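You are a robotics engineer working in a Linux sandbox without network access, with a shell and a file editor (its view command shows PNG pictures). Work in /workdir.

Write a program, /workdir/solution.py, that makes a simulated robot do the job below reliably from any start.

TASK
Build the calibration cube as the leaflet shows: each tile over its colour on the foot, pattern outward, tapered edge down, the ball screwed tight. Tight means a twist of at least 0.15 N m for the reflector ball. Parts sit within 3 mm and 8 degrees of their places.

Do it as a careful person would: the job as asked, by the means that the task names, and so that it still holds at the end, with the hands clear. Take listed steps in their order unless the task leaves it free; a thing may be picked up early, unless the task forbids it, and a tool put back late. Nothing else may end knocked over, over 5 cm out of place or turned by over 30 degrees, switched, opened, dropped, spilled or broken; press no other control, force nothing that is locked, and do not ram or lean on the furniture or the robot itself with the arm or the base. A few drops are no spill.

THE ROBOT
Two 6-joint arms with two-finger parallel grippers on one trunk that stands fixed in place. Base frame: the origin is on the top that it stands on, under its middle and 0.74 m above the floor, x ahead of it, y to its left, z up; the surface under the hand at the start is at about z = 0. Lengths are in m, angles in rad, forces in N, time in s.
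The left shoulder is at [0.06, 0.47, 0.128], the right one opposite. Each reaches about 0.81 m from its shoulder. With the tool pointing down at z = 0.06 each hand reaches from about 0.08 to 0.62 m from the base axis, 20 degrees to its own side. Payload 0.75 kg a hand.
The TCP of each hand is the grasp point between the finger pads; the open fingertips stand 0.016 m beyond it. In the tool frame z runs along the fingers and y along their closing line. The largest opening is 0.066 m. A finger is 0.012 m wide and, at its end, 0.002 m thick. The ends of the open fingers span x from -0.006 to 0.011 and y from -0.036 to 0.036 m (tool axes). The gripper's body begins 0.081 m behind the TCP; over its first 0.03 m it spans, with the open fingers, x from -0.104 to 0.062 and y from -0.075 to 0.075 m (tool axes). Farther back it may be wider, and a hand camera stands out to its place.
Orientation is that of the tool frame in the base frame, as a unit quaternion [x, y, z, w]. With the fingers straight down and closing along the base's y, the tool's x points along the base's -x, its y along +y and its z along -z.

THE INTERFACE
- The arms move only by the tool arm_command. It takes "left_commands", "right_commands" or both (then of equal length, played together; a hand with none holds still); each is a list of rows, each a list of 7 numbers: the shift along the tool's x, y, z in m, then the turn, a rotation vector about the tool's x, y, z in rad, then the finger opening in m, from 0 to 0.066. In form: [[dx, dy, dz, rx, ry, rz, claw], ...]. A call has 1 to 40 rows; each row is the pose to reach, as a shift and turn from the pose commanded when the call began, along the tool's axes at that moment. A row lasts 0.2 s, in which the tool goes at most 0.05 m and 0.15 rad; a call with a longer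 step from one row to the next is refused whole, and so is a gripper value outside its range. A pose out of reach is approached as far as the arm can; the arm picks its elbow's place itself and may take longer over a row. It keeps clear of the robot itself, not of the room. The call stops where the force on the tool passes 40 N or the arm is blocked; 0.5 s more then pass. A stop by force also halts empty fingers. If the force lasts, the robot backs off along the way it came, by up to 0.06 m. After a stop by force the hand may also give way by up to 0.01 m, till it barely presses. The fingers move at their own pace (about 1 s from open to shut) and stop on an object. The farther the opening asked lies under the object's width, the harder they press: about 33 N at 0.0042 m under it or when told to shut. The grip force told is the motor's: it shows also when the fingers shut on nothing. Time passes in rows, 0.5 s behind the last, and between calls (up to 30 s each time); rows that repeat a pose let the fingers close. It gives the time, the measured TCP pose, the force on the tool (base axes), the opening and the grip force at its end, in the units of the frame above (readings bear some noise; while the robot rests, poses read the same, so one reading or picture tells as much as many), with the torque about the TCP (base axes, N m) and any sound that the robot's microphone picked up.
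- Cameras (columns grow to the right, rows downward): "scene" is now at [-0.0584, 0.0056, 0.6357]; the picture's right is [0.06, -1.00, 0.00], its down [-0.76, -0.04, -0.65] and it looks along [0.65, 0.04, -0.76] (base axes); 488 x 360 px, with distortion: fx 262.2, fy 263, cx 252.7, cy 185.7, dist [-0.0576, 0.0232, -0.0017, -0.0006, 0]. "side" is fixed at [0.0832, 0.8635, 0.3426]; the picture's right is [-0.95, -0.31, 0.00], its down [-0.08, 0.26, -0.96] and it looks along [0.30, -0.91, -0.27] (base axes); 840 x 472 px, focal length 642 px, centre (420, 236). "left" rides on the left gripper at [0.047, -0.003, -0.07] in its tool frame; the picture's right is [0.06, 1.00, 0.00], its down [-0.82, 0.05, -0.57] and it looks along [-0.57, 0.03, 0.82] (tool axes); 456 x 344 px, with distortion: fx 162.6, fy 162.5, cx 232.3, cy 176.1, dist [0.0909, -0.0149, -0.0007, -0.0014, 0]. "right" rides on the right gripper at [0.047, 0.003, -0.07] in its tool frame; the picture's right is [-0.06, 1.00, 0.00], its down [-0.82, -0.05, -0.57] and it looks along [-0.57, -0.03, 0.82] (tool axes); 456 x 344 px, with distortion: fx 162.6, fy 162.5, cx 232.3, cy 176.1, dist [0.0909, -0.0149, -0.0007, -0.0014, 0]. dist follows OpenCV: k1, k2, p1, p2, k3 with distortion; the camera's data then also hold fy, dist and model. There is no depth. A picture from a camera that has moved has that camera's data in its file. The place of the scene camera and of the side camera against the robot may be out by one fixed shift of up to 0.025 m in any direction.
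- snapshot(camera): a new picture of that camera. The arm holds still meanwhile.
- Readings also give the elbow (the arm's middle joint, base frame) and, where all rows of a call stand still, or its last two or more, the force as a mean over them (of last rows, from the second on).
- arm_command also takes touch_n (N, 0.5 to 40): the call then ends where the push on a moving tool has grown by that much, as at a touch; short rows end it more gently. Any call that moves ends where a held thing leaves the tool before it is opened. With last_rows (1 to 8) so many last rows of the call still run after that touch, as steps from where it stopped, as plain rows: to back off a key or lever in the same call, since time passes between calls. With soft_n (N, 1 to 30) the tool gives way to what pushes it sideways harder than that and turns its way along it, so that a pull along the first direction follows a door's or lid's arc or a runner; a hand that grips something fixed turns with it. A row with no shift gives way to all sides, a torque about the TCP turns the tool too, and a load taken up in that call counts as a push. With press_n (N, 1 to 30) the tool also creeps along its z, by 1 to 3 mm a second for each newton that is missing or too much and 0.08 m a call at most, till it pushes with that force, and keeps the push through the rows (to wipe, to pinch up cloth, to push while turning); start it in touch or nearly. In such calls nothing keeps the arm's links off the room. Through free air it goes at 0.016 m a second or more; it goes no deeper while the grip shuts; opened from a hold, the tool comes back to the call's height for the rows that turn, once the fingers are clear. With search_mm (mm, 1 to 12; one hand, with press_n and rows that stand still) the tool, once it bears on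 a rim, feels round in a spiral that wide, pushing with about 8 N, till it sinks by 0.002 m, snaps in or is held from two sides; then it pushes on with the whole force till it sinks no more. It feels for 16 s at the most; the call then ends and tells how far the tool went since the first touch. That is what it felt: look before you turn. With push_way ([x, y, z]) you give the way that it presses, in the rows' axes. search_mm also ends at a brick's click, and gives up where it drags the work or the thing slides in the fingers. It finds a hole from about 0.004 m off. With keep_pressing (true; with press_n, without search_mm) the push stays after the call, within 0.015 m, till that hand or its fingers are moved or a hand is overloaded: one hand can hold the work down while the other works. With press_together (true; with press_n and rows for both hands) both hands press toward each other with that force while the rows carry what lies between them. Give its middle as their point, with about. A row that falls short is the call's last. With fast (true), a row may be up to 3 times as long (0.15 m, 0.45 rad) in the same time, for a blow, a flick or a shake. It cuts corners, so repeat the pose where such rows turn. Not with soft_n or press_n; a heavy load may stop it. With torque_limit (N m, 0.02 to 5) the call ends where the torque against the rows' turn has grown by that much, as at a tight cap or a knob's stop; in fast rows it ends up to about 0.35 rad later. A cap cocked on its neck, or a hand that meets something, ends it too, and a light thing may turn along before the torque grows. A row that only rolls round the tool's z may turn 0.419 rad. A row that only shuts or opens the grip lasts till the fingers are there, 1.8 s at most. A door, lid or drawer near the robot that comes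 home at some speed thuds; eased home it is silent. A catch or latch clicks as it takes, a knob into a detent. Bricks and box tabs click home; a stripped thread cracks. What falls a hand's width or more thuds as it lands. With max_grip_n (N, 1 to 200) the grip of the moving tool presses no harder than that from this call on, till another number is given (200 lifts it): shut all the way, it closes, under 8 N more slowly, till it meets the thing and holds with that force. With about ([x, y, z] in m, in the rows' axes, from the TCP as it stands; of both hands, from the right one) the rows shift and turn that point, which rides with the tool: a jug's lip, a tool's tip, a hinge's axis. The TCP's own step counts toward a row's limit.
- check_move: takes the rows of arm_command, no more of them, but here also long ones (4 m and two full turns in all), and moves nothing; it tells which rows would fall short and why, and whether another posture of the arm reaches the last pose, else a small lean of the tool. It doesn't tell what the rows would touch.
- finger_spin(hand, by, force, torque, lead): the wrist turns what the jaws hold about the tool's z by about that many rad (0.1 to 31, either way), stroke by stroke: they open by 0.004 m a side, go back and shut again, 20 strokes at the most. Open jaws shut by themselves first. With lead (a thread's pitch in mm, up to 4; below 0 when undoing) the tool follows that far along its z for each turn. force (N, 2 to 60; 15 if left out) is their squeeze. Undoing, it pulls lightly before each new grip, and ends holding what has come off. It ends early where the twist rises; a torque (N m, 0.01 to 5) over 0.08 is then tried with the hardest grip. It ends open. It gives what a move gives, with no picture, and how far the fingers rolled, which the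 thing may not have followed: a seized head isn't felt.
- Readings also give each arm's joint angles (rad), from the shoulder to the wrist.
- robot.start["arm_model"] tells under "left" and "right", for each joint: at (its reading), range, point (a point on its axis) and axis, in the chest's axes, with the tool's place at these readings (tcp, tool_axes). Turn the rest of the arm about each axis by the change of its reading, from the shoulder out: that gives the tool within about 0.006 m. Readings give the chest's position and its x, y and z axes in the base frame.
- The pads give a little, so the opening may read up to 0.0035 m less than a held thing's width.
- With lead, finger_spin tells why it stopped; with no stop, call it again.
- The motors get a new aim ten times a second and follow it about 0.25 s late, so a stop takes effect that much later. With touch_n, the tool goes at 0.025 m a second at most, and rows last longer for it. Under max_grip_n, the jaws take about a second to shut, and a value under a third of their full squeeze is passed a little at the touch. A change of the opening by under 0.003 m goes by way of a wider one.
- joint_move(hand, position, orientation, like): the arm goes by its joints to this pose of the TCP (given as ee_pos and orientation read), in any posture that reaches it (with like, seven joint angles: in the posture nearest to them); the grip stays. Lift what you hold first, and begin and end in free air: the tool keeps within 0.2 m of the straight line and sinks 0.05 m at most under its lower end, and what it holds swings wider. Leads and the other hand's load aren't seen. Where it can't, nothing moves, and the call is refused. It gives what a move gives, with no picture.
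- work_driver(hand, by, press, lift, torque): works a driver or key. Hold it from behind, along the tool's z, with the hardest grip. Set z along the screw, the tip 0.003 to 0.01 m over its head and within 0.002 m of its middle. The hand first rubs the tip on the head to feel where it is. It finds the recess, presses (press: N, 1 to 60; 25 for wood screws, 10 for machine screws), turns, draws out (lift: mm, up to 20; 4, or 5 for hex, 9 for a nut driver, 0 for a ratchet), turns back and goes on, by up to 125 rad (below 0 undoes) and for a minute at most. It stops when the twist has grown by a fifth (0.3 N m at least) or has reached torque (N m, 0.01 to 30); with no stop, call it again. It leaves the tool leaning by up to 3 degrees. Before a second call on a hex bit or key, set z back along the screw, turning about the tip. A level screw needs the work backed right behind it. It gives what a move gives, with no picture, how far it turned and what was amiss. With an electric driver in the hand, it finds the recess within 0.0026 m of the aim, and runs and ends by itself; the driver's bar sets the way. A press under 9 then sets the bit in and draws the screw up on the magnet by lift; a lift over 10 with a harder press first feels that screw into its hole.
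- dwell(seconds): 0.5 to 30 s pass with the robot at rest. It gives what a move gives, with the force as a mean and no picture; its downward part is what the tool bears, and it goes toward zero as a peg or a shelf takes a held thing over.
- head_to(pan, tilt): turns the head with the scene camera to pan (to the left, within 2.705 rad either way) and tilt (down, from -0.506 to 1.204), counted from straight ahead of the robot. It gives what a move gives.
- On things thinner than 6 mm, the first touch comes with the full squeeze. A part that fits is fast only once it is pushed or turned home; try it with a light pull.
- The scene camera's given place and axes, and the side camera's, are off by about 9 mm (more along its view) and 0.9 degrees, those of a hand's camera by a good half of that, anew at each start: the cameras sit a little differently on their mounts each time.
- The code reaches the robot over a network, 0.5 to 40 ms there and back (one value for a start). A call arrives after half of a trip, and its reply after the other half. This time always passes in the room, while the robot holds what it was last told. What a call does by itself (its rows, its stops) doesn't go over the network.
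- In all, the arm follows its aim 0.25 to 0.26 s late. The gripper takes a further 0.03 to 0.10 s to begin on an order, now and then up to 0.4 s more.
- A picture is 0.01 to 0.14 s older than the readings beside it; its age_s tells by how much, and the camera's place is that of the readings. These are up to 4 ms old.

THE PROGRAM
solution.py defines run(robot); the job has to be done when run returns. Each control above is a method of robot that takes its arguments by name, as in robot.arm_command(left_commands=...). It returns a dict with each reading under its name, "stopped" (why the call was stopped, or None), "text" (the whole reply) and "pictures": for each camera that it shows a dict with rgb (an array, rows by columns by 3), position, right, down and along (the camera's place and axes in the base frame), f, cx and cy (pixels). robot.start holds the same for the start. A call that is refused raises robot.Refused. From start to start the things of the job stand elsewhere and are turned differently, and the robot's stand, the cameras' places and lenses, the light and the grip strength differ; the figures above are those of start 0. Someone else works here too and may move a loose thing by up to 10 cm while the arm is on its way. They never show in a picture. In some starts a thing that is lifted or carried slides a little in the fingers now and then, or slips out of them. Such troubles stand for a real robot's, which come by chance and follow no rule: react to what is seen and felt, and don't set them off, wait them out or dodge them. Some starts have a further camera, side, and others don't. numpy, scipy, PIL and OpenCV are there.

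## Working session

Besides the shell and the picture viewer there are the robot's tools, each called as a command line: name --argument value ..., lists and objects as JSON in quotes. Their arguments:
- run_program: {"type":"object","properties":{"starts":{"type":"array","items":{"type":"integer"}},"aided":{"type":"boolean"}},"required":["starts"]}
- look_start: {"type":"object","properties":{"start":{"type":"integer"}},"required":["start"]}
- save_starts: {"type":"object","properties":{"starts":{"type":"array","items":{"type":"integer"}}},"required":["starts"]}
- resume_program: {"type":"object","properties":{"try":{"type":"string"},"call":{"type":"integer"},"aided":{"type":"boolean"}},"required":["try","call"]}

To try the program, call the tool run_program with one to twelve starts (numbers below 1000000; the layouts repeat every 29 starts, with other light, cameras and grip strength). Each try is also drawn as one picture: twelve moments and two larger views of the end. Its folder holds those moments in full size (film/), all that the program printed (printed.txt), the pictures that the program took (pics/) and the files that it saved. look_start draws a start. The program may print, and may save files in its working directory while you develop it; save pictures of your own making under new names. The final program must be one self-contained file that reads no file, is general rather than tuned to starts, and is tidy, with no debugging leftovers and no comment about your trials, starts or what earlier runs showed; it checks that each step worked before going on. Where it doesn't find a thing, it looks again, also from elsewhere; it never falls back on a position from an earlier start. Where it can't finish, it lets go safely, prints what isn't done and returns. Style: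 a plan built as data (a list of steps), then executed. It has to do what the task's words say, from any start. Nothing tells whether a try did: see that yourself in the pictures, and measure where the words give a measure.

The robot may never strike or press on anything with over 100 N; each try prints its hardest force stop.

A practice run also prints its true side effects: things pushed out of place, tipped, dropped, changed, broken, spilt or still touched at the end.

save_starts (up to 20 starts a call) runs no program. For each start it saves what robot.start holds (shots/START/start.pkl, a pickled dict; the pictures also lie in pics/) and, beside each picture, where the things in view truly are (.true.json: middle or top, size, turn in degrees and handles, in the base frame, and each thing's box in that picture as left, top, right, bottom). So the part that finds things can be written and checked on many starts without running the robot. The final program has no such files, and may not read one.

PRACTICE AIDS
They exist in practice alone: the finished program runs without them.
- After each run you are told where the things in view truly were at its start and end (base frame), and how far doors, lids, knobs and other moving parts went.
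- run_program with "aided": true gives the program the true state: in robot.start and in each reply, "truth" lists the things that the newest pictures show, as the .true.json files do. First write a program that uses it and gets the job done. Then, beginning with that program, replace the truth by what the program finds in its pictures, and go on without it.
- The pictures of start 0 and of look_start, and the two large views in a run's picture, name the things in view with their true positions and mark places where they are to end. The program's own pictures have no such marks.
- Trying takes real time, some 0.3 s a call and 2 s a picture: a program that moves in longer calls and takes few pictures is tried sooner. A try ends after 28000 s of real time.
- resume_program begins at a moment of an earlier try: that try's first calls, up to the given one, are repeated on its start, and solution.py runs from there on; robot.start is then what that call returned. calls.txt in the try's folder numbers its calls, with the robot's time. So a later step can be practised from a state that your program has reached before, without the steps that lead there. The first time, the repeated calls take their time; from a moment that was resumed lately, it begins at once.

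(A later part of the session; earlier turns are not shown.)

```bash
cd /workdir && wc -l src/*.py && cat dev/mk.sh dev/resume.sh dev/ed.py && cat src/70_job.py
```

```text
   91 src/10_geometry.py
  201 src/20_edges.py
  100 src/25_search.py
  114 src/30_models.py
  262 src/40_arm.py
   93 src/50_parts.py
  289 src/60_world.py
  534 src/70_job.py
   34 src/80_plan.py
 1718 total
#!/bin/bash
# build solution.py from src + debug helpers + an experiment
cd /workdir; cat src/[1-9]*.py dev/dbg.py "$@" > solution.py; python3 -m py_compile solution.py
#!/bin/bash
# dev/resume.sh RUN STEP [extra.py]: builds solution.py to resume from the first time that step began
cd /workdir; f=$(ls runs/$1/step$2_*.pkl | sort -t_ -k3 -n | head -1); [ -n "$PK" ] && f=$PK
python3 - "$f" $2 <<'P' > view/_res.py
import sys,base64
print(f"\nimport base64 as _b\n_d=_pk.loads(_b.b64decode({base64.b64encode(open(sys.argv[1],'rb').read())!r}))\nRESUME=_d['state']; _S['calls']=_d['calls']; PLAN[:]=PLAN[{sys.argv[2]}:]")
P
dev/mk.sh view/_res.py "${@:3}"; echo $f
def sub(f,a,b,n=1):
    f=f if '/' in f else __import__('glob').glob(f'/workdir/src/{f}*')[0]
    s=open(f).read(); assert s.count(a)>=1,(f,a); open(f,'w').write(s.replace(a,b) if n==0 else s.replace(a,b,n))
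def between(f,a,b,new):
    """replace from the start of a up to (not including) b"""
    f=f if '/' in f else __import__('glob').glob(f'/workdir/src/{f}*')[0]
    s=open(f).read(); i=s.index(a); j=s.index(b,i+1) if b else len(s); open(f,'w').write(s[:i]+new+s[j:])


# ---------------------------------------------------------------- choosing moves

APPROACH = 0.07                         # the hand comes to a part from this far back along its fingers
PASSING = 30                            # the cost of passing a part from hand to hand
NOTHING = (np.inf, None, None)


def cheapest(options):
    """Of some (cost, ..., ...) the one that costs least."""
    return min(options, key=lambda option: option[0], default=NOTHING)


class Planner(World):
    """Chooses arms, grasps and ways. A cost of infinity stands for what cannot be done."""

    def __init__(self, robot):
        super().__init__(robot)
        self.tried = []                 # tool poses at which a grasp was tried

    def cost(self, arm, tool, away, opening, near=(), but=()):
        """What speaks against coming straight to a tool pose. The hand may come close to the scene `near` only."""
        first = arm.posture(away)
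        last = None if first is None else arm.posture(tool, first)
        if last is None:
            return np.inf
        points = np.vstack([carry(nudged(tool, share * gap(tool, away)), hand_skin(opening)) for share in (0, 0.3, 1)])
        others = self.around(*but) + ([] if any(model is FOOT for model, _ in near) else self.cube())
        room = clearances(points, others, 0.02)[:-1]
        if room.min() < 0.001 or clearances(points, near, 0.002).min() < -0.001:
            return np.inf
        return max(arm.strain(first), arm.strain(last)) + ((0.02 - room.min()) / 0.007) ** 2

    def lowest(self, part, grasp):
        """The height over its seat to which a part held like this is lowered."""
        tips = np.vstack([solid.corners for solid in finger_model(grasp.width)])
        return max(part.guard - carry(grasp.tool, tips)[:, 2].min(), -0.003)

    def best_seat(self, arm, part, grasp):
        """The cost of the best of the turns in which a part fits its seat, and that turn."""
        low, options = shift(z=max(self.lowest(part, grasp), 0)), []
        for spin in part.turns():
            tool = self.seat(part) @ spin @ grasp.tool
            options.append((self.cost(arm, low @ tool, shift(z=part.over) @ tool, grasp.opening, self.cube(), [part]), spin))
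        return cheapest(options)

    def best_taking(self, giver, part, held):
        """The cost of the best grasp by which the other hand can take a part over and fit it, and that grasp."""
        hand = [(finger_model(held.width) + finger_model(held.opening), held.tool), (PALM, held.tool)]
        best = np.inf, None
        for rise in (0, 0.004, 0.007) if part.is_tile else (0,):
            for grasp in part.grasps(rise):
                if grasp.cost + rise / 0.002 >= best[0]:
                    break
                if part.is_tile and (grasp.tool @ giver.mount)[0, 3] * np.sign(held.tool[0, 3]) > -0.03:
                    continue            # the second hand has to see the face that the first one cannot
                points = carry(grasp.tool, np.vstack([hand_skin(grasp.width), hand_skin(grasp.opening)]))
                if (clearances(points, hand)[:2] > (0.002, 0.028)).all():
                    cost = grasp.cost + rise / 0.002 + self.best_seat(self.other(giver), part, grasp)[0]
                    best = cheapest([best, (cost, grasp)])
        return best

    def best_meeting(self, giver, part, grasp):
        """The pose in which a held part is best offered to the other hand, or None."""
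        taker = self.other(giver)
        left, right = (giver.grasp, grasp) if giver.side == "left" else (grasp, giver.grasp)
        across, up = right.tool[:3, 2] - left.tool[:3, 2], 0.02 * grasp.tool[:3, 0] - right.tool[:3, 2] - left.tool[:3, 2]
        axes = Rotation.align_vectors([across, up], np.eye(3)[1:], [1e3, 1])[0].as_matrix()
        level, best = inv(pose(carry(part.pinch.tool, (0, 0, 0)), axes)), (np.inf, None)
        for z, roll, yaw, x, y in product((0.2, 0.27), (0, 30, 60, 90), (0, 20, -20), (0.22, 0.3, 0.38), (0.16, -0.16, 0.08, -0.08, 0)):
            T = shift(x, y, z) @ turn(z=yaw * DEG) @ turn(y=-roll * DEG) @ level
            cost = 30 * (z - 0.2) + roll / 30 + 30 * max(0.16 - norm(self.foot[:2, 3] - (x, y)), 0)
            for arm, each in ((giver, giver.grasp), (taker, grasp)):
                if cost < best[0]:
                    cost += self.cost(arm, T @ each.tool, T @ each.tool @ shift(z=-APPROACH), each.opening, but=[part])
            best = cheapest([best, (cost, T)])
        return best[1]

    def best_pick(self, part, grasps, setting):
        """The cost, arm and grasp of the best way to pick a part up, given the cost setting(arm, part, grasp) of what follows."""
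        T = shift(z=max(-carry(part.pose, part.skin)[:, 2].min(), 0)) @ part.pose      # it cannot lie in the table
        best, near = NOTHING, [(part.with_holder(T), T)]
        for grasp, arm in product(grasps, self.arms):
            tool = T @ grasp.tool
            cost = grasp.cost + 4 * sum(is_near(tool, other, 15, 6) for other in self.tried)
            if cost < best[0] and tilt_of(tool @ DOWN) < 75 * DEG:
                cost += self.cost(arm, tool, tool @ shift(z=-APPROACH), grasp.opening, near, self.row(part))
                if cost < best[0]:
                    best = cheapest([best, (cost + setting(arm, part, grasp)[0], arm, grasp)])
        return best

    def choose(self, part):
        """The arm and the grasp for a loose part: one to fit it with if that can be had, else one to pass it on."""
        fallen_tile = part.is_tile and not part.standing         # from behind, its two ends look alike
        cost, arm, grasp = self.best_pick(part, [] if fallen_tile else part.grasps(), self.best_seat)
        if cost > PASSING:
            passing, *way = self.best_pick(part, part.lifts(), self.best_taking)
            cost, arm, grasp = cheapest([(cost, arm, grasp), (passing + PASSING, *way)])
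        if cost == np.inf:
            part.pose = None
            raise Trouble(f"no hand can take the {part.name} from where it lies")
        return arm, grasp

    def best_view(self, over, yaws, slant, heights, used, arms):
        """The cost, arm and tool pose of the best view down on a place: toward its x axis and unlike the views used."""
        options = []
        for arm, yaw, lean, height in product(arms, yaws, (0, 15, 30), heights):
            tool = upright(over) @ turn(z=(yaw + 180) * DEG) @ turn(y=-lean * DEG) @ shift(z=height + lean * MM) @ DOWN
            joints = arm.posture(tool)
            if joints is not None:
                sameness = sum(np.exp(-norm(gap(tool, other)[3:]) / 0.5) for other in used)
                options.append((self.cost(arm, tool, tool, WIDE) + abs(lean - slant) / 15 + 6 * sameness + 30 * height
                                + norm(joints - arm.aim) / 5 + 2 * arm.is_parked, arm, tool))
        return cheapest(options)

    def best_rest(self, arm):
        """A tool pose that lays the held part on a free place of the table, or None."""
        part, scene, options = arm.held, self.cube() + self.around(arm.held), []
        for rest, spin, yaw, x, y in product(part.rests, part.turns()[:4], range(0, 360, 45), (0.15, 0.25, 0.35), (0.08, 0.18, 0.28)):
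            T = shift(x, y * np.sign(arm.shoulder[1]), 0.003) @ turn(z=yaw * DEG) @ rest @ spin
            tool = T @ arm.grasp.tool
            if tilt_of(tool @ DOWN) < 65 * DEG:
                crowding = 0.08 - clearances(carry(T, part.skin), scene, 0.08)[:-1].min()
                options.append((self.cost(arm, tool, shift(z=0.06) @ tool, arm.grasp.opening, but=[part])
                                + (crowding / 0.01) ** 2 + 10 * tilt_of(rest), tool))
        cost, tool = cheapest(options)[:2]
        return tool if cost < np.inf else None

    def best_way(self, arm, goal):
        """The shortest of a few ways to a posture that keeps clear of everything."""
        scene = [*self.cube(), *self.around(arm.held), *self.other(arm).bulk(), (LOW, STILL)]

        def room(joints):
            return clearances(arm.shape(joints), scene)

        def clear(way):
            return all((room(joints) > needed).all() for start, end in zip(way, way[1:])
                       for joints in np.linspace(start, end, int(np.abs(end - start).max() / 0.06) + 2)[1:])

        needed = np.minimum(room(arm.aim), room(goal)) - 0.005
        outs = arm.ways_out(arm.aim)[int(room(arm.joints).min() < 0.02):]
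        ways = [[arm.aim, *out, *back[::-1], goal] for out, back in product(outs, arm.ways_out(goal))]
        ways.sort(key=lambda way: np.linalg.norm(np.diff(way, axis=0)[:, :5], axis=1).sum())
        way = next(filter(clear, ways), None)
        if way is None:
            raise NoWay(f"the {arm.side} arm has no free way")
        return way[1:]


# ---------------------------------------------------------------- the job

NUDGES = np.array([(0, 0), (0.6, 0), (-0.3, 0.5), (-0.3, -0.5)]) * MM
NUT_GRASP = shift(z=0.0065) @ DOWN @ shift(-0.001, 0, -0.014)      # the nut almost on the wrist's axis
NUT_OPENING = 0.036
STROKE = 3.0
TIGHT = 0.21                            # N m: the task's 0.15 and a margin for the wrist's friction
AMPLE = 0.27                            # N m: with a further margin for the noise of a single reading
SCREWED_DOWN = 0.135                    # the ball's nut is lower than this when it bears on the lid


class Job(Planner):
    """The steps of the plan, and the moves that they are made of."""

    # ------------------------------------------------------------ getting about

    def park(self, arm):
        if not arm.is_parked:
            arm.follow(self.best_way(arm, arm.parked))

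    def travel(self, arm, tool):
        """Takes a hand to a pose; the other one, if it is empty, gets out of the way first."""
        if not self.other(arm).held:
            self.park(self.other(arm))
        goal = arm.posture(tool)
        if goal is None:
            raise NoWay(f"the {arm.side} arm cannot reach {tool[:3, 3].round(3)}")
        arm.follow(self.best_way(arm, goal))

    def view(self, over, yaws, slant, used, heights=(0.22,), arms=None):
        """Brings a hand's camera over a place; gives that arm, or None."""
        cost, arm, tool = self.best_view(over, yaws, slant, heights, used, arms or self.arms)
        if cost < np.inf:
            used.append(tool)
            arm.opening = WIDE
            with suppress(NoWay):
                self.travel(arm, tool)
                return arm
        return None

    def view_foot(self, facing, yaws, slant, used, arms=None):
        arm = self.view(shift(*self.foot[:3, 3]) @ turn(z=yaw_of(facing)), yaws, slant, used, arms=arms)
        if arm is None:
            raise Trouble("no hand can be brought over the foot")
        return arm

    def stand_clear(self):
        for arm in self.arms:
            self.park(arm)

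    # ------------------------------------------------------------ finding things

    def get_ready(self):
        for arm in self.arms:
            arm.follow([*arm.ways_out(arm.aim)[-1], arm.parked])
        for pan in (0, 0.4, -0.4):
            picture = self.overview(pan)
            self.foot = self.find_foot(picture)
            if self.foot is not None:
                break
        else:
            raise Trouble("the foot is not found")
        self.find_fixtures(picture)
        for arm in sorted(self.arms, key=lambda arm: norm(arm.shoulder - self.foot[:3, 3])):
            if not arm.calibrated:
                self.calibrate(arm)
                self.park(arm)
        picture = self.overview(pan)
        seen_at = self.find_foot(picture)
        if seen_at is not None:
            self.align_scene_camera(picture, seen_at)
        self.find_fixtures(picture)
        self.survey(picture, self.parts.values())
        for part in self.parts.values():
            part.slot = part.pose if part.standing else None

    def calibrate(self, arm):
        """Looks at the foot from three sides to learn how far the arm's readings are out."""
        first = not self.other(arm).calibrated
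        arm.doubt[6:8, 6:8] += np.eye(2) * 0.03 ** 2 * first
        used, pictures = [], []
        for _ in range(3):
            self.view_foot(self.foot, range(0, 360, 30), 0, used, [arm])
            pictures.append(arm.look())
            arm.find_mount(pictures)
            self.sight(arm, picture=pictures[-1])
        if first:
            self.foot = shift(*-arm.bias[6:8]) @ self.foot
            arm.bias[6:8] = 0
        arm.calibrated = True

    def leads(self, part):
        """Poses in which a part seems to lie: as the scene camera sees the table, and then as the hands do from all round."""
        for pan in (0, 0.6, -0.6):
            self.stand_clear()
            picture = self.overview(pan)
            foot = self.find_foot(picture)
            if foot is not None and not is_near(self.foot, foot, 20, 10):
                self.foot = foot
            if not pan:
                self.survey(picture, [other for other in self.parts.values() if other is not part and other.pose is not None])
            yield from self.candidates(part, picture, self.scene_camera(picture), part.rests)[:4]
        for arm, swing in product(self.arms, (0.5, 1.0, 1.5)):
            self.travel(arm, arm.tool_at(arm.parked + np.r_[np.sign(arm.shoulder[1]) * (swing + 0.18), 0, 0, 0, 0, -arm.parked[5]]))
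            yield from self.candidates(part, arm.look(), arm.camera, part.rests, (carry(arm.camera, (0, 0, 0.4))[:2], 0.25))[:2]

    def seek(self, part):
        """Follows up each lead to a part with a close look, until it is found."""
        examined = []
        for place in (carry(T, part.middle) for T in self.leads(part)):
            if all(norm(place - other) > 0.025 for other in examined):
                examined.append(place)
                outward = place - self.foot[:3, 3]
                over = shift(*place) @ turn(z=np.arctan2(outward[1], outward[0]))
                yaws, used = range(-60, 61, 30) if norm(outward) < 0.12 else range(0, 360, 30), []
                for _ in range(2 if len(examined) == 1 else 1):
                    arm = self.view(over, yaws, 15, used, (0.1, 0.15, 0.21))
                    if arm and self.identify(arm, part, place):
                        return
        raise Trouble(f"the {part.name} is not found")

    # ------------------------------------------------------------ picking up and putting down

    def approach(self, arm, part, grasp):
        """Brings a hand before a part and looks at it; tells whether it lies as the grasp was planned for."""
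        planned, arm.opening = part.pose, grasp.opening
        self.travel(arm, planned @ grasp.tool @ shift(z=-APPROACH))
        if not self.spot(arm, part):
            part.pose = None
            return False
        part.pose = min((part.pose @ spin for spin in part.turns()), key=lambda T: norm(gap(planned, T)[3:]))
        moved = gap(planned, part.pose)
        return norm(moved[:3]) < (0.03 if self.carrier(part) else 0.015) and norm(moved[3:]) < 15 * DEG

    def settle(self, arm, tool):
        for _ in range(4):
            arm.glide(tool, back=-tool[:3, 2])
            miss = norm(gap(tool, arm.tool)[:3] / (1, 1, 1.5))
            if miss < 1.5 * MM:
                return
        if miss > 3 * MM:
            raise Trouble(f"the {arm.side} hand does not get to its place")

    def take(self, arm, part, grasp):
        """Closes in on a part, measuring it on the way, and shuts the fingers on it."""
        self.tried.append(part.pose @ grasp.tool)
        arm.grasp = grasp
        for back, doubt in ((0.04, spread(2, 0.7)), (0.012, spread(1.5, 0.5))):
            tool = part.pose @ grasp.tool
            arm.glide(tool @ shift(z=-back), back=-tool[:3, 2])
            if not self.locate(arm, part, arm.look(), [part.pose], doubt, least=0.45):
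                part.pose = None
                raise Trouble(f"the {part.name} is no longer before the fingers")
        tool = part.pose @ grasp.tool
        self.settle(arm, tool)
        if grasp.passing:
            arm.glide(tool @ shift(z=0.002), free=False)
        off = as_step(inv(tool) @ arm.tool)
        arm.grip(0, max_grip_n=200)
        part.pose = None
        if abs(arm.width - grasp.width) > 0.003:
            arm.grip(grasp.opening)
            raise Trouble(f"the fingers did not shut on the {part.name} as they should")
        arm.held, arm.grasp = part, replace(grasp, tool=grasp.tool @ step(off * [1, 0, 1, 0, 1, 0]))

    def fetch(self, part):
        """Goes to a part, wherever it is by then, and picks it up; gives the arm that holds it."""
        for _ in range(6):
            if part.pose is None:
                self.seek(part)
            arm, grasp = self.choose(part)
            if self.approach(arm, part, grasp):
                self.take(arm, part, grasp)
                arm.glide(shift(z=0.025) @ arm.tool, free=False)
                arm.go(shift(z=0.035) @ arm.tool, pace=0.012)
                return arm
        raise Trouble(f"the {part.name} is not where it seems to be")

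    def hand_over(self, giver):
        """Passes a part to the other hand, which takes it as it is to be fitted; gives that arm."""
        part, taker = giver.held, self.other(giver)
        for _ in range(3):
            grasp = self.best_taking(giver, part, giver.grasp)[1]
            meeting = grasp and self.best_meeting(giver, part, grasp)
            if meeting is None:
                break
            self.travel(giver, meeting @ giver.grasp.tool)
            if not self.check_hold(giver):
                break
            part.pose = giver.tool @ giver.hold
            if self.approach(taker, part, grasp):
                self.take(taker, part, grasp)
                self.let_go(giver)
                return taker
            part.pose = None
        self.set_down(giver)
        raise Trouble(f"the {part.name} cannot be passed to the other hand")

    def let_go(self, arm):
        arm.held = None
        arm.grip(arm.grasp.opening)
        arm.glide(arm.tool @ shift(z=-0.03), free=False)
        arm.follow(arm.ways_out(arm.aim)[1], pace=0.012)

    def set_down(self, arm):
        tool = self.best_rest(arm)
        if tool is None:
            raise Trouble(f"there is no free place for the {arm.held.name}")
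        self.travel(arm, shift(z=0.06) @ tool)
        arm.held.near_seat = False
        arm.go(tool, pace=0.005)
        self.let_go(arm)

    # ------------------------------------------------------------ fitting

    def bring(self, arm, spin, height, nudge=(0, 0), free=True):
        """Brings the held part to a height over its seat; gives where it is then seen, from that seat."""
        part = arm.held
        arm.glide(shift(*nudge, height) @ self.seat(part) @ spin @ arm.grasp.tool, free)
        self.sight(arm)
        miss = gap(self.seat(part) @ spin, arm.tool @ arm.hold)
        if norm(miss[:2]) > 0.015:
            raise Trouble(f"the {part.name} is not over its seat")
        return miss

    def thread(self, arm, spin, rim, floor):
        """Lines the held part up just over a rim and lowers it past that, down to about `floor`.

        Where it comes to rest on the way, it is slid toward its seat's middle under a light push.
        """
        for offset in NUDGES:
            for _ in range(3):
                miss = self.bring(arm, spin, rim + 0.005, offset)
                if norm(miss[:2] - offset) < 0.8 * MM:
                    break
            height, nudge, stalls = min(miss[2], rim + 0.003), offset, 0
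            while stalls < 5:
                miss = self.bring(arm, spin, max(height - 0.007, floor()), nudge, free=False)
                if miss[2] < floor() + 0.0045:
                    return
                if miss[2] > height - 0.0015 or abs(miss[2] - rim) < 0.0012:
                    nudge, stalls = nudge + offset - miss[:2], stalls + 1
                height = min(miss[2], height)
        raise Trouble(f"the {arm.held.name} does not go in")

    def insert(self, arm, part):
        for _ in range(3):
            cost, spin = self.best_seat(arm, part, arm.grasp)
            if cost == np.inf:
                raise Trouble(f"the {part.name} cannot be brought to its seat as it is held")
            planned = self.foot
            self.travel(arm, shift(z=part.over) @ self.seat(part) @ spin @ arm.grasp.tool)
            part.near_seat = True
            self.sight(arm)
            if norm(gap(planned, self.foot)[:3]) < 0.01:
                break
        for height in np.arange(part.over - 0.01, part.rims[0] + 0.012, -0.04):
            self.bring(arm, spin, height)
        for rim, lower in zip(part.rims, part.rims[1:]):
            self.thread(arm, spin, rim, lambda: lower + 0.005)
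        self.thread(arm, spin, part.rims[-1], lambda: self.lowest(part, arm.grasp))

    def is_seated(self, part):
        """Looks whether a part sits as it should; a tile is looked at from the outside."""
        used = []
        for _ in range(2):
            arm = self.view_foot(self.seat(part), range(-60, 61, 30) if part.is_tile else range(0, 360, 30), 30, used)
            picture = arm.look()
            off = self.sight(arm, part, picture)
            if part.is_tile:
                part.built = self.standing_out(arm, part, picture) == 0
            else:
                part.built = off is not None and norm(off[:3]) < 2.5 * MM and norm(off[3:]) < 6 * DEG
            if part.built:
                return True
        guesses = [self.seat(part) @ shift(z=height) @ turn(z=yaw)
                   for height in part.rims for yaw in np.arange(0, min(part.period, QUARTER) - DEG, 15 * DEG)]
        part.near_seat = False
        if not part.is_tile:
            self.confirm(arm, part, picture, guesses, spread((3, 3, 6), (2 * part.sway, 2 * part.sway, 8)))
        return False

    def mount(self, name):
        """Fits a part, beginning from whatever state it is in."""
        part = self.parts[name]
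        arm = self.carrier(part)
        if arm is None and part.near_seat and self.is_seated(part):
            return
        arm = arm or self.fetch(part)
        if arm.grasp.failures > 1 or not self.check_hold(arm):
            self.set_down(arm)
            raise Trouble(f"the {name} has to be taken anew")
        if arm.grasp.passing or self.best_seat(arm, part, arm.grasp)[0] == np.inf:
            arm = self.hand_over(arm)
        self.insert(arm, part)
        self.let_go(arm)
        if not self.is_seated(part):
            raise Trouble(f"the {name} is not seen in its seat")

    # ------------------------------------------------------------ screwing

    def screwing_pose(self, arm, ball):
        """The tool round the ball's nut, with the wrist wound back for a stroke."""
        for yaw in (0, np.pi):
            joints = arm.posture(self.seat(ball) @ turn(z=yaw) @ NUT_GRASP)
            if joints is not None:
                return self.seat(ball) @ turn(z=yaw + arm.sense * joints[5] + STROKE / 2) @ NUT_GRASP
        raise Trouble(f"the {arm.side} hand does not reach the ball from above")

    def follow_ball(self, arm, ball):
        off = self.sight(arm, ball)
        if off is None or norm(off[:2]) > 2.5 * MM:
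            raise Trouble("the ball is not seen on the rod")
        ball.seat = ball.seat @ shift(z=off[2])

    def tighten(self):
        ball, options = self.parts["ball"], []
        for arm in self.arms:
            with suppress(Trouble):
                sweep = [self.screwing_pose(arm, ball) @ turn(z=angle) for angle in np.linspace(0, STROKE, 5)]
                options.append((max(self.cost(arm, T, shift(z=0.05) @ T, NUT_OPENING, self.cube()) for T in sweep), arm, sweep[0]))
        cost, arm, tool = cheapest(options)
        if cost == np.inf:
            raise Trouble("no hand reaches the ball from above")
        arm.opening, arm.grasp = NUT_OPENING, replace(ball.pinch, tool=NUT_GRASP, opening=NUT_OPENING)
        self.travel(arm, shift(z=0.05) @ tool)
        self.follow_ball(arm, ball)
        arm.glide(shift(z=0.04) @ self.screwing_pose(arm, ball))
        for _ in range(25):
            self.follow_ball(arm, ball)
            self.settle(arm, self.screwing_pose(arm, ball))
            arm.grip(0, max_grip_n=200)
            if abs(arm.width - arm.grasp.width) > 0.003:
                raise Trouble("the fingers did not shut on the ball's nut")
            arm.go(shift(z=-0.005) @ arm.tool_at(arm.aim))
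            start = arm.aim[5]
            stopped = arm.roll(STROKE, torque_limit=0.2)
            if stopped and ball.seat[2, 3] > SCREWED_DOWN:
                arm.roll(-1)                # it binds too early: ease it back
            elif stopped and self.wind_up(arm):
                self.let_go(arm)
                self.follow_ball(arm, ball)
                return
            arm.grip(NUT_OPENING)
            arm.roll(arm.sense * (start - arm.aim[5]))
        raise Trouble("the ball does not get tight")

    def wind_up(self, arm):
        """Bears down, so that the foot stays put, and turns on bit by bit till the twist is enough."""
        arm.go(shift(z=-0.01) @ arm.tool)
        twists = []
        for _ in range(30):
            arm.roll(0.04, rest=3)
            twists.append(arm.reply[arm.side + "_torque"][2])
            if twists[-1] > AMPLE:
                return True
        return np.mean(sorted(twists)[-4:]) > TIGHT

    # ------------------------------------------------------------ after trouble

    def recover(self):
        """Lets things come to rest, and brings the hands out of whatever they were at."""
        reply = self.robot.dwell(seconds=1)
        for arm in sorted(self.arms, key=lambda arm: arm.held is not None):
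            arm.note(reply)
            if arm.held:
                arm.held.pose = None
                arm.grasp.failures += 1
            if arm.has_lost:
                arm.held = None
            if not arm.is_parked:
                with suppress(Trouble):
                    if not arm.held and arm.opening == 0:
                        arm.grip(arm.grasp.opening)
                    arm.go(shift(z=0.05) @ arm.tool if arm.held else arm.tool @ shift(z=-0.05), pace=0.005)

    def give_up(self):
        for arm in self.arms:
            with suppress(Trouble):
                if arm.held:
                    self.set_down(arm)
            with suppress(Trouble):
                if self.foot is not None:
                    self.park(arm)
```

```bash
cd /workdir && cat src/60_world.py src/80_plan.py
```

```text
# ---------------------------------------------------------------- what stands where

REACH = np.array([0.2, 0.0]), 0.52      # the middle of the square that the arms reach, and its half width
LOW = [box((-900, 900), (-900, 900), (0, 50))]      # loose things may stand anywhere in this layer
HEAD_TILT = 1.05


class World:
    """Keeps track of the things on the table. Heights and directions are the table's."""

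    def __init__(self, robot):
        self.robot = robot
        self.arms = [Arm(robot, "left"), Arm(robot, "right")]
        self.parts = make_parts()
        self.table = None               # its lowest and highest x and y
        self.foot = None
        self.play = STILL               # how the frame is shifted and turned within the play of its seat
        self.eye = np.zeros(6)          # how far the scene camera's given pose is out
        self.fixtures = [(TRUNK, STILL), *((ARM_BASE, shift(*arm.shoulder[:2])) for arm in self.arms)]

    def seat(self, part, foot=None, play=None):
        foot, play = self.foot if foot is None else foot, self.play if play is None else play
        if part.in_frame or part.model is FRAME:
            frame = self.parts["frame"].seat
            foot = foot @ frame @ play @ inv(frame)
        return foot @ part.seat

    def cube(self, foot=None, play=None):
        """The foot with what is built on it, as a scene."""
        foot = self.foot if foot is None else foot
        return [(FOOT, foot), *((part.model, self.seat(part, foot, play)) for part in self.parts.values() if part.built)]

    def loose(self, *but):
        """The loose parts and the tiles' holder, as a scene."""
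        parts = self.parts.values()
        return ([(part.model, part.pose) for part in parts if part.pose is not None and part not in but]
                + [(HOLDER, part.slot) for part in parts if part.slot is not None and not (part in but and part.standing)])

    def around(self, *but):
        """All that stands round the cube, as a scene."""
        return self.fixtures + self.loose(*but)

    def row(self, part):
        """A part, and those that stand in the holder with it."""
        return [other for other in self.parts.values() if other is part or (part.standing and other.standing)]

    def carrier(self, part):
        return next((arm for arm in self.arms if arm.held is part), None)

    def other(self, arm):
        return self.arms[arm is self.arms[0]]

    def follow_holder(self, tile):
        """Sets the holder's slots, and the other tiles in them, by a tile that was just measured."""
        was = inv(tile.pose if tile.slot is None else tile.slot)
        tile.slot = inv(was)
        for other in self.parts.values():
            if other.slot is not None:
                other.slot = upright(tile.pose) @ shift(0, PITCH * round((was @ other.slot)[1, 3] / PITCH), tile.rests[0][2, 3])
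                if other.standing and other is not tile:
                    other.pose = other.slot

    # ------------------------------------------------------------ with the scene camera

    def overview(self, pan=0.0):
        self.robot.head_to(pan=pan, tilt=HEAD_TILT)
        return Picture(self.robot.snapshot(camera="scene")["pictures"]["scene"])

    def scene_camera(self, picture, eye=None):
        eye = self.eye if eye is None else eye
        return shift(*eye[:3]) @ picture.stated @ turn(*eye[3:])

    def find_foot(self, picture):
        """Where the foot stands, roughly, or None."""
        camera = self.scene_camera(picture)
        for _, T in search(picture, camera, FOOT, [STILL], 2 * np.pi, *REACH)[:3]:
            result = fit(lambda x: [(picture, self.cube(inv(camera) @ nudged(T, x)), 1)], spread((10, 10, 15), (1, 1, 5)), (7, 4, 3))
            if result.good(points=20):
                return upright(T)
        return None

    def find_fixtures(self, picture):
        """Finds the leaflet and the table's edges. The hands keep this side of the far edge, as of a wall."""
        camera = self.scene_camera(picture)
        places = np.stack(np.meshgrid(np.arange(-0.05, 0.9, 0.01), np.arange(-0.6, 0.6, 0.01), 0.0), -1)[:, :, 0]
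        colours = picture.paints(picture.project(carry(inv(camera), places)))
        wooden = (has_wood_hue(colours) & (colours[..., 0] > 120)).astype(np.uint8)
        top = places[cv2.morphologyEx(wooden, cv2.MORPH_OPEN, np.ones((7, 7))) > 0]
        self.table = top.min(0)[:2], top.max(0)[:2]
        self.fixtures = [*self.fixtures[:3], (WALL, shift(self.table[1][0]))]
        found = search(picture, camera, LEAFLET, [turn(z=yaw * DEG) for yaw in range(-30, 31, 15)], 2 * DEG, (0.42, 0), 0.2,
                       lambda T: T[0, 3] < self.table[1][0] - 0.1)
        if found and found[0][0] > 0.6:
            T = found[0][1]
            result = fit(lambda x: [(picture, [(LEAFLET, inv(camera) @ nudged(T, x))], 1)], spread((30, 30, 1), (0.3, 0.3, 8)))
            self.fixtures.append((LEAFLET, nudged(T, result.x) if result.good() else T))

    def align_scene_camera(self, picture, seen_at):
        """Corrects the scene camera, to which the foot seemed to stand elsewhere than the hands found it."""
        start = self.eye + np.r_[self.foot[:3, 3] - seen_at[:3, 3], 0, 0, 0]
        result = fit(lambda x: [(picture, self.cube(inv(self.scene_camera(picture, x)) @ self.foot), 1)], spread(15, 0.9), (7, 4, 3), start)
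        if result.good(points=20):
            self.eye = result.x

    def candidates(self, part, picture, camera, rests, area=REACH, least=0.4):
        """Poses in which a picture seems to show a loose part, the likeliest first."""
        view = inv(camera)
        others = [(model, view @ T) for model, T in self.cube()[1:] + self.around(part) if model is not HOLDER]
        discount(picture, FOOT, view @ self.foot)

        def allowed(T):
            place = carry(T, part.middle)
            seen = carry(view, [place])
            return ((place[:2] > self.table[0]).all() and (place[:2] < self.table[1] - 0.02).all()
                    and cast(others, seen / seen[0, 2])[0][0] > seen[0, 2] + 0.01 and clearances(seen, others)[:-1].min() > 0.012)

        found = []
        for rest in rests:
            hits = search(picture, camera, part.with_holder(rest), [rest], part.period if tilt_of(rest) < 0.5 else 2 * np.pi, *area, allowed)
            found += [(likeness - 0.05 * rank, T) for rank, (likeness, T) in enumerate(hits) if likeness > least]
        return [T for _, T in sorted(found, key=lambda hit: -hit[0])]

    def survey(self, picture, parts):
        """Finds anew those of some loose parts that the scene camera does not see where they are thought to be."""
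        camera = self.scene_camera(picture)
        for part in parts:
            hits = [] if part.pose is None else match(picture, camera, part.with_holder(part.pose), [part.pose], 0.012)
            if not hits or hits[0][0] < (0.4 if part.is_tile else 0.75):
                part.pose = None
        for part in parts:
            if part.pose is None:
                part.pose = next(iter(self.candidates(part, picture, camera, part.rests[:1], least=0.55)), None)

    # ------------------------------------------------------------ with a hand's camera

    def beside(self, arm, part):
        """The other hand's fingers in a part's axes, if they hold it."""
        giver = self.carrier(part)
        if giver in (None, arm):
            return []
        return [Solid(carry(giver.grasp.tool, solid.corners), solid.paint, False) for solid in giver.fingers()[0]]

    def measure(self, arm, part, picture, guesses, doubt, reaches=(14, 7, 3)):
        """Fits a part from guesses at its pose, the likeliest first; gives the best share of agreeing edges, and that pose."""
        view, fingers, best = inv(arm.camera), self.beside(arm, part), (0, None)
        others = [arm.fingers(), *((model, view @ place) for model, place in self.cube() + self.loose(part))]
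        for T in guesses:
            result = fit(lambda x: [(picture, [(part.with_holder(T) + fingers, view @ nudged(T, x)), *others], 1)], doubt, reaches)
            if result.agreeing[0] >= 15 and result.share() > best[0] + 0.05:
                best = result.share(), nudged(T, result.x)
            if best[0] > 0.88:
                break
        return best

    def locate(self, arm, part, picture, guesses, doubt, least=0.7, reaches=(14, 7, 3)):
        """Measures a loose part that lies about as guessed; tells whether it is there."""
        share, T = self.measure(arm, part, picture, guesses, doubt, reaches)
        if share >= least:
            part.pose = T
            if part.standing:
                self.follow_holder(part)
        return share >= least

    def way_round(self, arm, tile, picture, T):
        """The flip that a tile's pose needs to look as the picture shows it, and the flipped pose; None for another colour.

        A pose that was fitted wrong end up may have the tile's outline in place, or else its pattern.
        """
        at, slid = inv(arm.camera) @ T, shift(z=-0.007)
        edge_on = abs(inv(at)[0, 3]) < 0.2 * norm(at[:3, 3])
        ways = [(STILL, STILL), (STILL, REVERSED), *product((STILL, slid), (UPENDED, UPENDED @ REVERSED))]
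        guesses = list(product(TILES.values(), ways[:1 if edge_on else 2 if tile.stands(T) else None]))
        others, corners = [arm.fingers(), (self.beside(arm, tile) + HOLDER * tile.stands(T), at)], tile.model[0].corners
        errors = unlikeness(picture, [[(model, at @ slide @ flip), *others] for model, (slide, flip) in guesses],
                            carry(at, corners if tile.stands(T) else np.r_[corners, carry(slid, corners)]))
        model, (slide, flip) = guesses[np.argmin(errors * [1 if way[1] is STILL else 1.1 for _, way in guesses])]
        return (flip, T @ slide @ flip) if model is tile.model else None

    def confirm(self, arm, part, picture, guesses, doubt, least=0.7):
        """Measures a part from rough guesses; a tile must also be of its colour, and may lie the other way round."""
        reaches = (14, 7, 3) if doubt[0] < 6 * MM else (30, 18, 10, 5, 3)
        if not part.is_tile or not guesses:
            return self.locate(arm, part, picture, guesses, doubt, least, reaches)
        share, T = self.measure(arm, part, picture, guesses, doubt, reaches)
        flipped, giver = self.way_round(arm, part, picture, T if share > 0.3 else guesses[0]), self.carrier(part)
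        if flipped and giver:
            giver.hold = giver.hold @ flipped[0]
        return bool(flipped) and self.locate(arm, part, picture, [flipped[1]], spread(3, (1, 1, 3)), least)

    def spot(self, arm, part):
        """Finds a part at or near the place where it is thought to be, and measures it."""
        picture, T = arm.look(), part.pose
        if self.carrier(part):
            ways = [arm.camera[:3, :2] @ way * 0.01 for way in product((0, -1, 1), repeat=2)]
            return self.confirm(arm, part, picture, [shift(*way) @ T for way in ways], spread(7, 3), least=0.5)
        sway = 1 if tilt_of(T) < 0.1 else part.sway
        rest, doubt = min(part.rests, key=lambda rest: norm(rest[2, :3] - T[2, :3])), spread((5, 5, 4), (sway, sway, 6))
        return self.confirm(arm, part, picture, [T], doubt) or self.confirm(
            arm, part, picture, self.candidates(part, picture, arm.camera, [rest], (carry(T, part.middle)[:2], 0.03))[:1], doubt)

    def identify(self, arm, part, place):
        """Finds how a part lies at a place: flat on the table or, failing that, propped on something."""
        picture = arm.look()
        flat = self.candidates(part, picture, arm.camera, part.rests, (place[:2], 0.04), least=0.25)[:4]
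        tips = [turn(), *(turn(0.4 * np.cos(way), 0.4 * np.sin(way)) for way in np.arange(6) * np.pi / 3)]
        propped = [shift(*carry(T, part.middle) + 0.008 * UP) @ tip @ shift(*-carry(T, part.middle)) @ T
                   for tip, T in product(tips, flat)]
        found = (self.confirm(arm, part, picture, flat, spread((4, 4, 2), (0.7, 0.7, 6)), least=0.8)
                 or self.confirm(arm, part, picture, propped, spread(8, (3 * part.sway, 3 * part.sway, 9))))
        if found and part.model is LID:
            part.pose = self.lid_side(arm, picture, part.pose)
        return found

    def lid_side(self, arm, picture, T):
        """The lid's pose, turned over if need be. Its outline is alike either way up, but its boss has a dark flank."""
        boss_up = T if carry(inv(T), arm.camera[:3, 3])[2] > 0 else T @ OVERTURNED
        top, flank = (picture.sample(picture.project(carry(inv(arm.camera) @ boss_up, cylinder(radius, (z, z + 1)).corners))[None]).sum(2)
                      for radius, z in ((7, 18), (11, 11.5)))
        return boss_up if np.percentile(flank, 15) < 0.8 * np.median(top) else boss_up @ OVERTURNED

    def check_hold(self, arm):
        """Finds how a part sits in the fingers, even if it has slid or swung; tells whether it is seen there."""
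        part, T = arm.held, arm.tool @ arm.hold
        guesses = [shift(z=-slide) @ arm.tool @ PAD @ turn(y=swing * part.sway * DEG) @ inv(PAD) @ arm.hold
                   for swing in (0, 4, -4, 8, -8, 12, -12, 16, -16) for slide in (0, 0.006, 0.012)]
        share, seen = self.measure(arm, part, arm.look(), guesses, spread(2, part.sway))
        if share > 0.4 and (norm(gap(T, seen)[:3]) > 0.002 or norm(gap(T, seen)[3:]) > 3 * DEG):
            arm.hold = inv(arm.tool) @ seen
        return share > 0.4

    def standing_out(self, arm, tile, picture):
        """How far a tile stands out of the frame, or None if it is not in its grooves."""
        view, heights = inv(arm.camera), np.arange(5) * 0.008
        at, corners = view @ self.seat(tile), tile.model[0].corners
        rest = [arm.fingers(), *self.cube(view @ self.foot)]
        scenes = [*([(tile.model, at @ shift(z=height)), *rest] for height in heights), rest]
        return [*heights, None][unlikeness(picture, scenes, carry(at, np.r_[corners, corners + [0, 0, 0.012]])).argmin()]

    def sight(self, arm, placed=None, picture=None):
        """Measures the hand, and what it holds, against the foot.

        With a part that was just placed, gives how far that is from its seat (or None if it is not seen).
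        """
        picture, held = picture or arm.look(), arm.held
        frame = self.parts["frame"].built and placed is not self.parts["frame"]

        def views(x):
            at, play = inv(arm.tool @ step(x[:6]) @ arm.mount) @ foot, step(x[6:12])
            base, *built = self.cube(at, play)
            built = [thing for thing in built if not placed or thing[0] is not placed.model]
            loose = [(held.model, inv(arm.mount) @ PAD @ step(x[12:]) @ inv(PAD) @ arm.hold)] if held else []
            loose += [(placed.model, self.seat(placed, at, play) @ step(x[12:]))] if placed else []
            return [(picture, [base, *loose, *built, arm.fingers()], 1 + len(loose) + frame)]

        def guesses():
            if arm.calibrated:
                yield self.foot, spread(2, 0.7), 1, (20, 12, 7, 3)
                yield self.foot, spread(6, 2), 3, (40, 25, 14, 7, 3)
            for _, T in search(picture, arm.camera, FOOT, [STILL], 2 * np.pi, self.foot[:2, 3], 0.13)[:2]:
                yield T, spread(15, 4), 2, (40, 25, 14, 7, 3)

        for foot, doubt, slide, reaches in guesses():
            loose = slide * spread((3, 0.5, 4), np.array([0.5, 1, 0.33]) * held.sway) if held else slide * spread((1, 1, 4), (1, 1, 2))
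            result = fit(views, np.r_[doubt, spread((0.4, 0.4, 1), (0.5, 0.5, 2.5)), loose], reaches,
                         np.r_[np.zeros(6), as_step(self.play), np.zeros(6)])
            part_seen = not (held or placed) or result.good(1, 0.6, 12)
            frame_seen = frame and result.good(-1, 0.6, 15)
            foot_seen = result.good(0, 0.6) or (frame_seen and result.expected[0] < 45)
            if foot_seen and (slide > 1 or (part_seen and frame_seen == frame)):
                break
        else:
            raise Trouble("the foot is not to be seen")
        if frame and not frame_seen:
            raise Trouble("the frame is no longer seen in its seat")
        seen = views(result.x)[0][1][0][1]
        moved = gap(self.foot, arm.camera @ seen)
        if arm.calibrated and (norm(moved[:2]) > 0.006 or abs(moved[5]) > 2.5 * DEG):
            self.foot = upright(arm.camera @ seen)
        arm.learn(self.foot @ inv(seen) @ inv(arm.mount))
        if arm.calibrated:
            self.foot = upright(arm.camera @ seen)
        self.play = step(result.x[6:12])
        if held and not result.good(1, 0.4, 12):
            raise Trouble(f"the {held.name} is not seen in the fingers")
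        if held:
            arm.hold = PAD @ step(result.x[12:]) @ inv(PAD) @ arm.hold
        return result.x[12:] if placed and result.good(1, 0.5, 12) else None


# ---------------------------------------------------------------- the plan

PLAN = [
    ("find the parts", Job.get_ready),
    ("put the frame on the foot", Job.mount, "frame"),
    ("slide the green tile in", Job.mount, "green tile"),
    ("slide the red tile in", Job.mount, "red tile"),
    ("slide the yellow tile in", Job.mount, "yellow tile"),
    ("slide the blue tile in", Job.mount, "blue tile"),
    ("put the lid on", Job.mount, "lid"),
    ("set the ball on the rod", Job.mount, "ball"),
    ("screw the ball tight", Job.tighten),
    ("take the hands away", Job.stand_clear),
]
ATTEMPTS = 6


def run(robot):
    job = Job(robot)
    for done, (title, action, *arguments) in enumerate(PLAN):
        for _ in range(ATTEMPTS):
            try:
                action(job, *arguments)
                break
            except (Trouble, robot.Refused) as trouble:
                print(f"Could not {title}: {trouble}.")
                job.recover()
        else:
            job.give_up()
            print("Not done:", "; ".join(entry[0] for entry in PLAN[done:]))
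            return
    print("The cube is built.")
```

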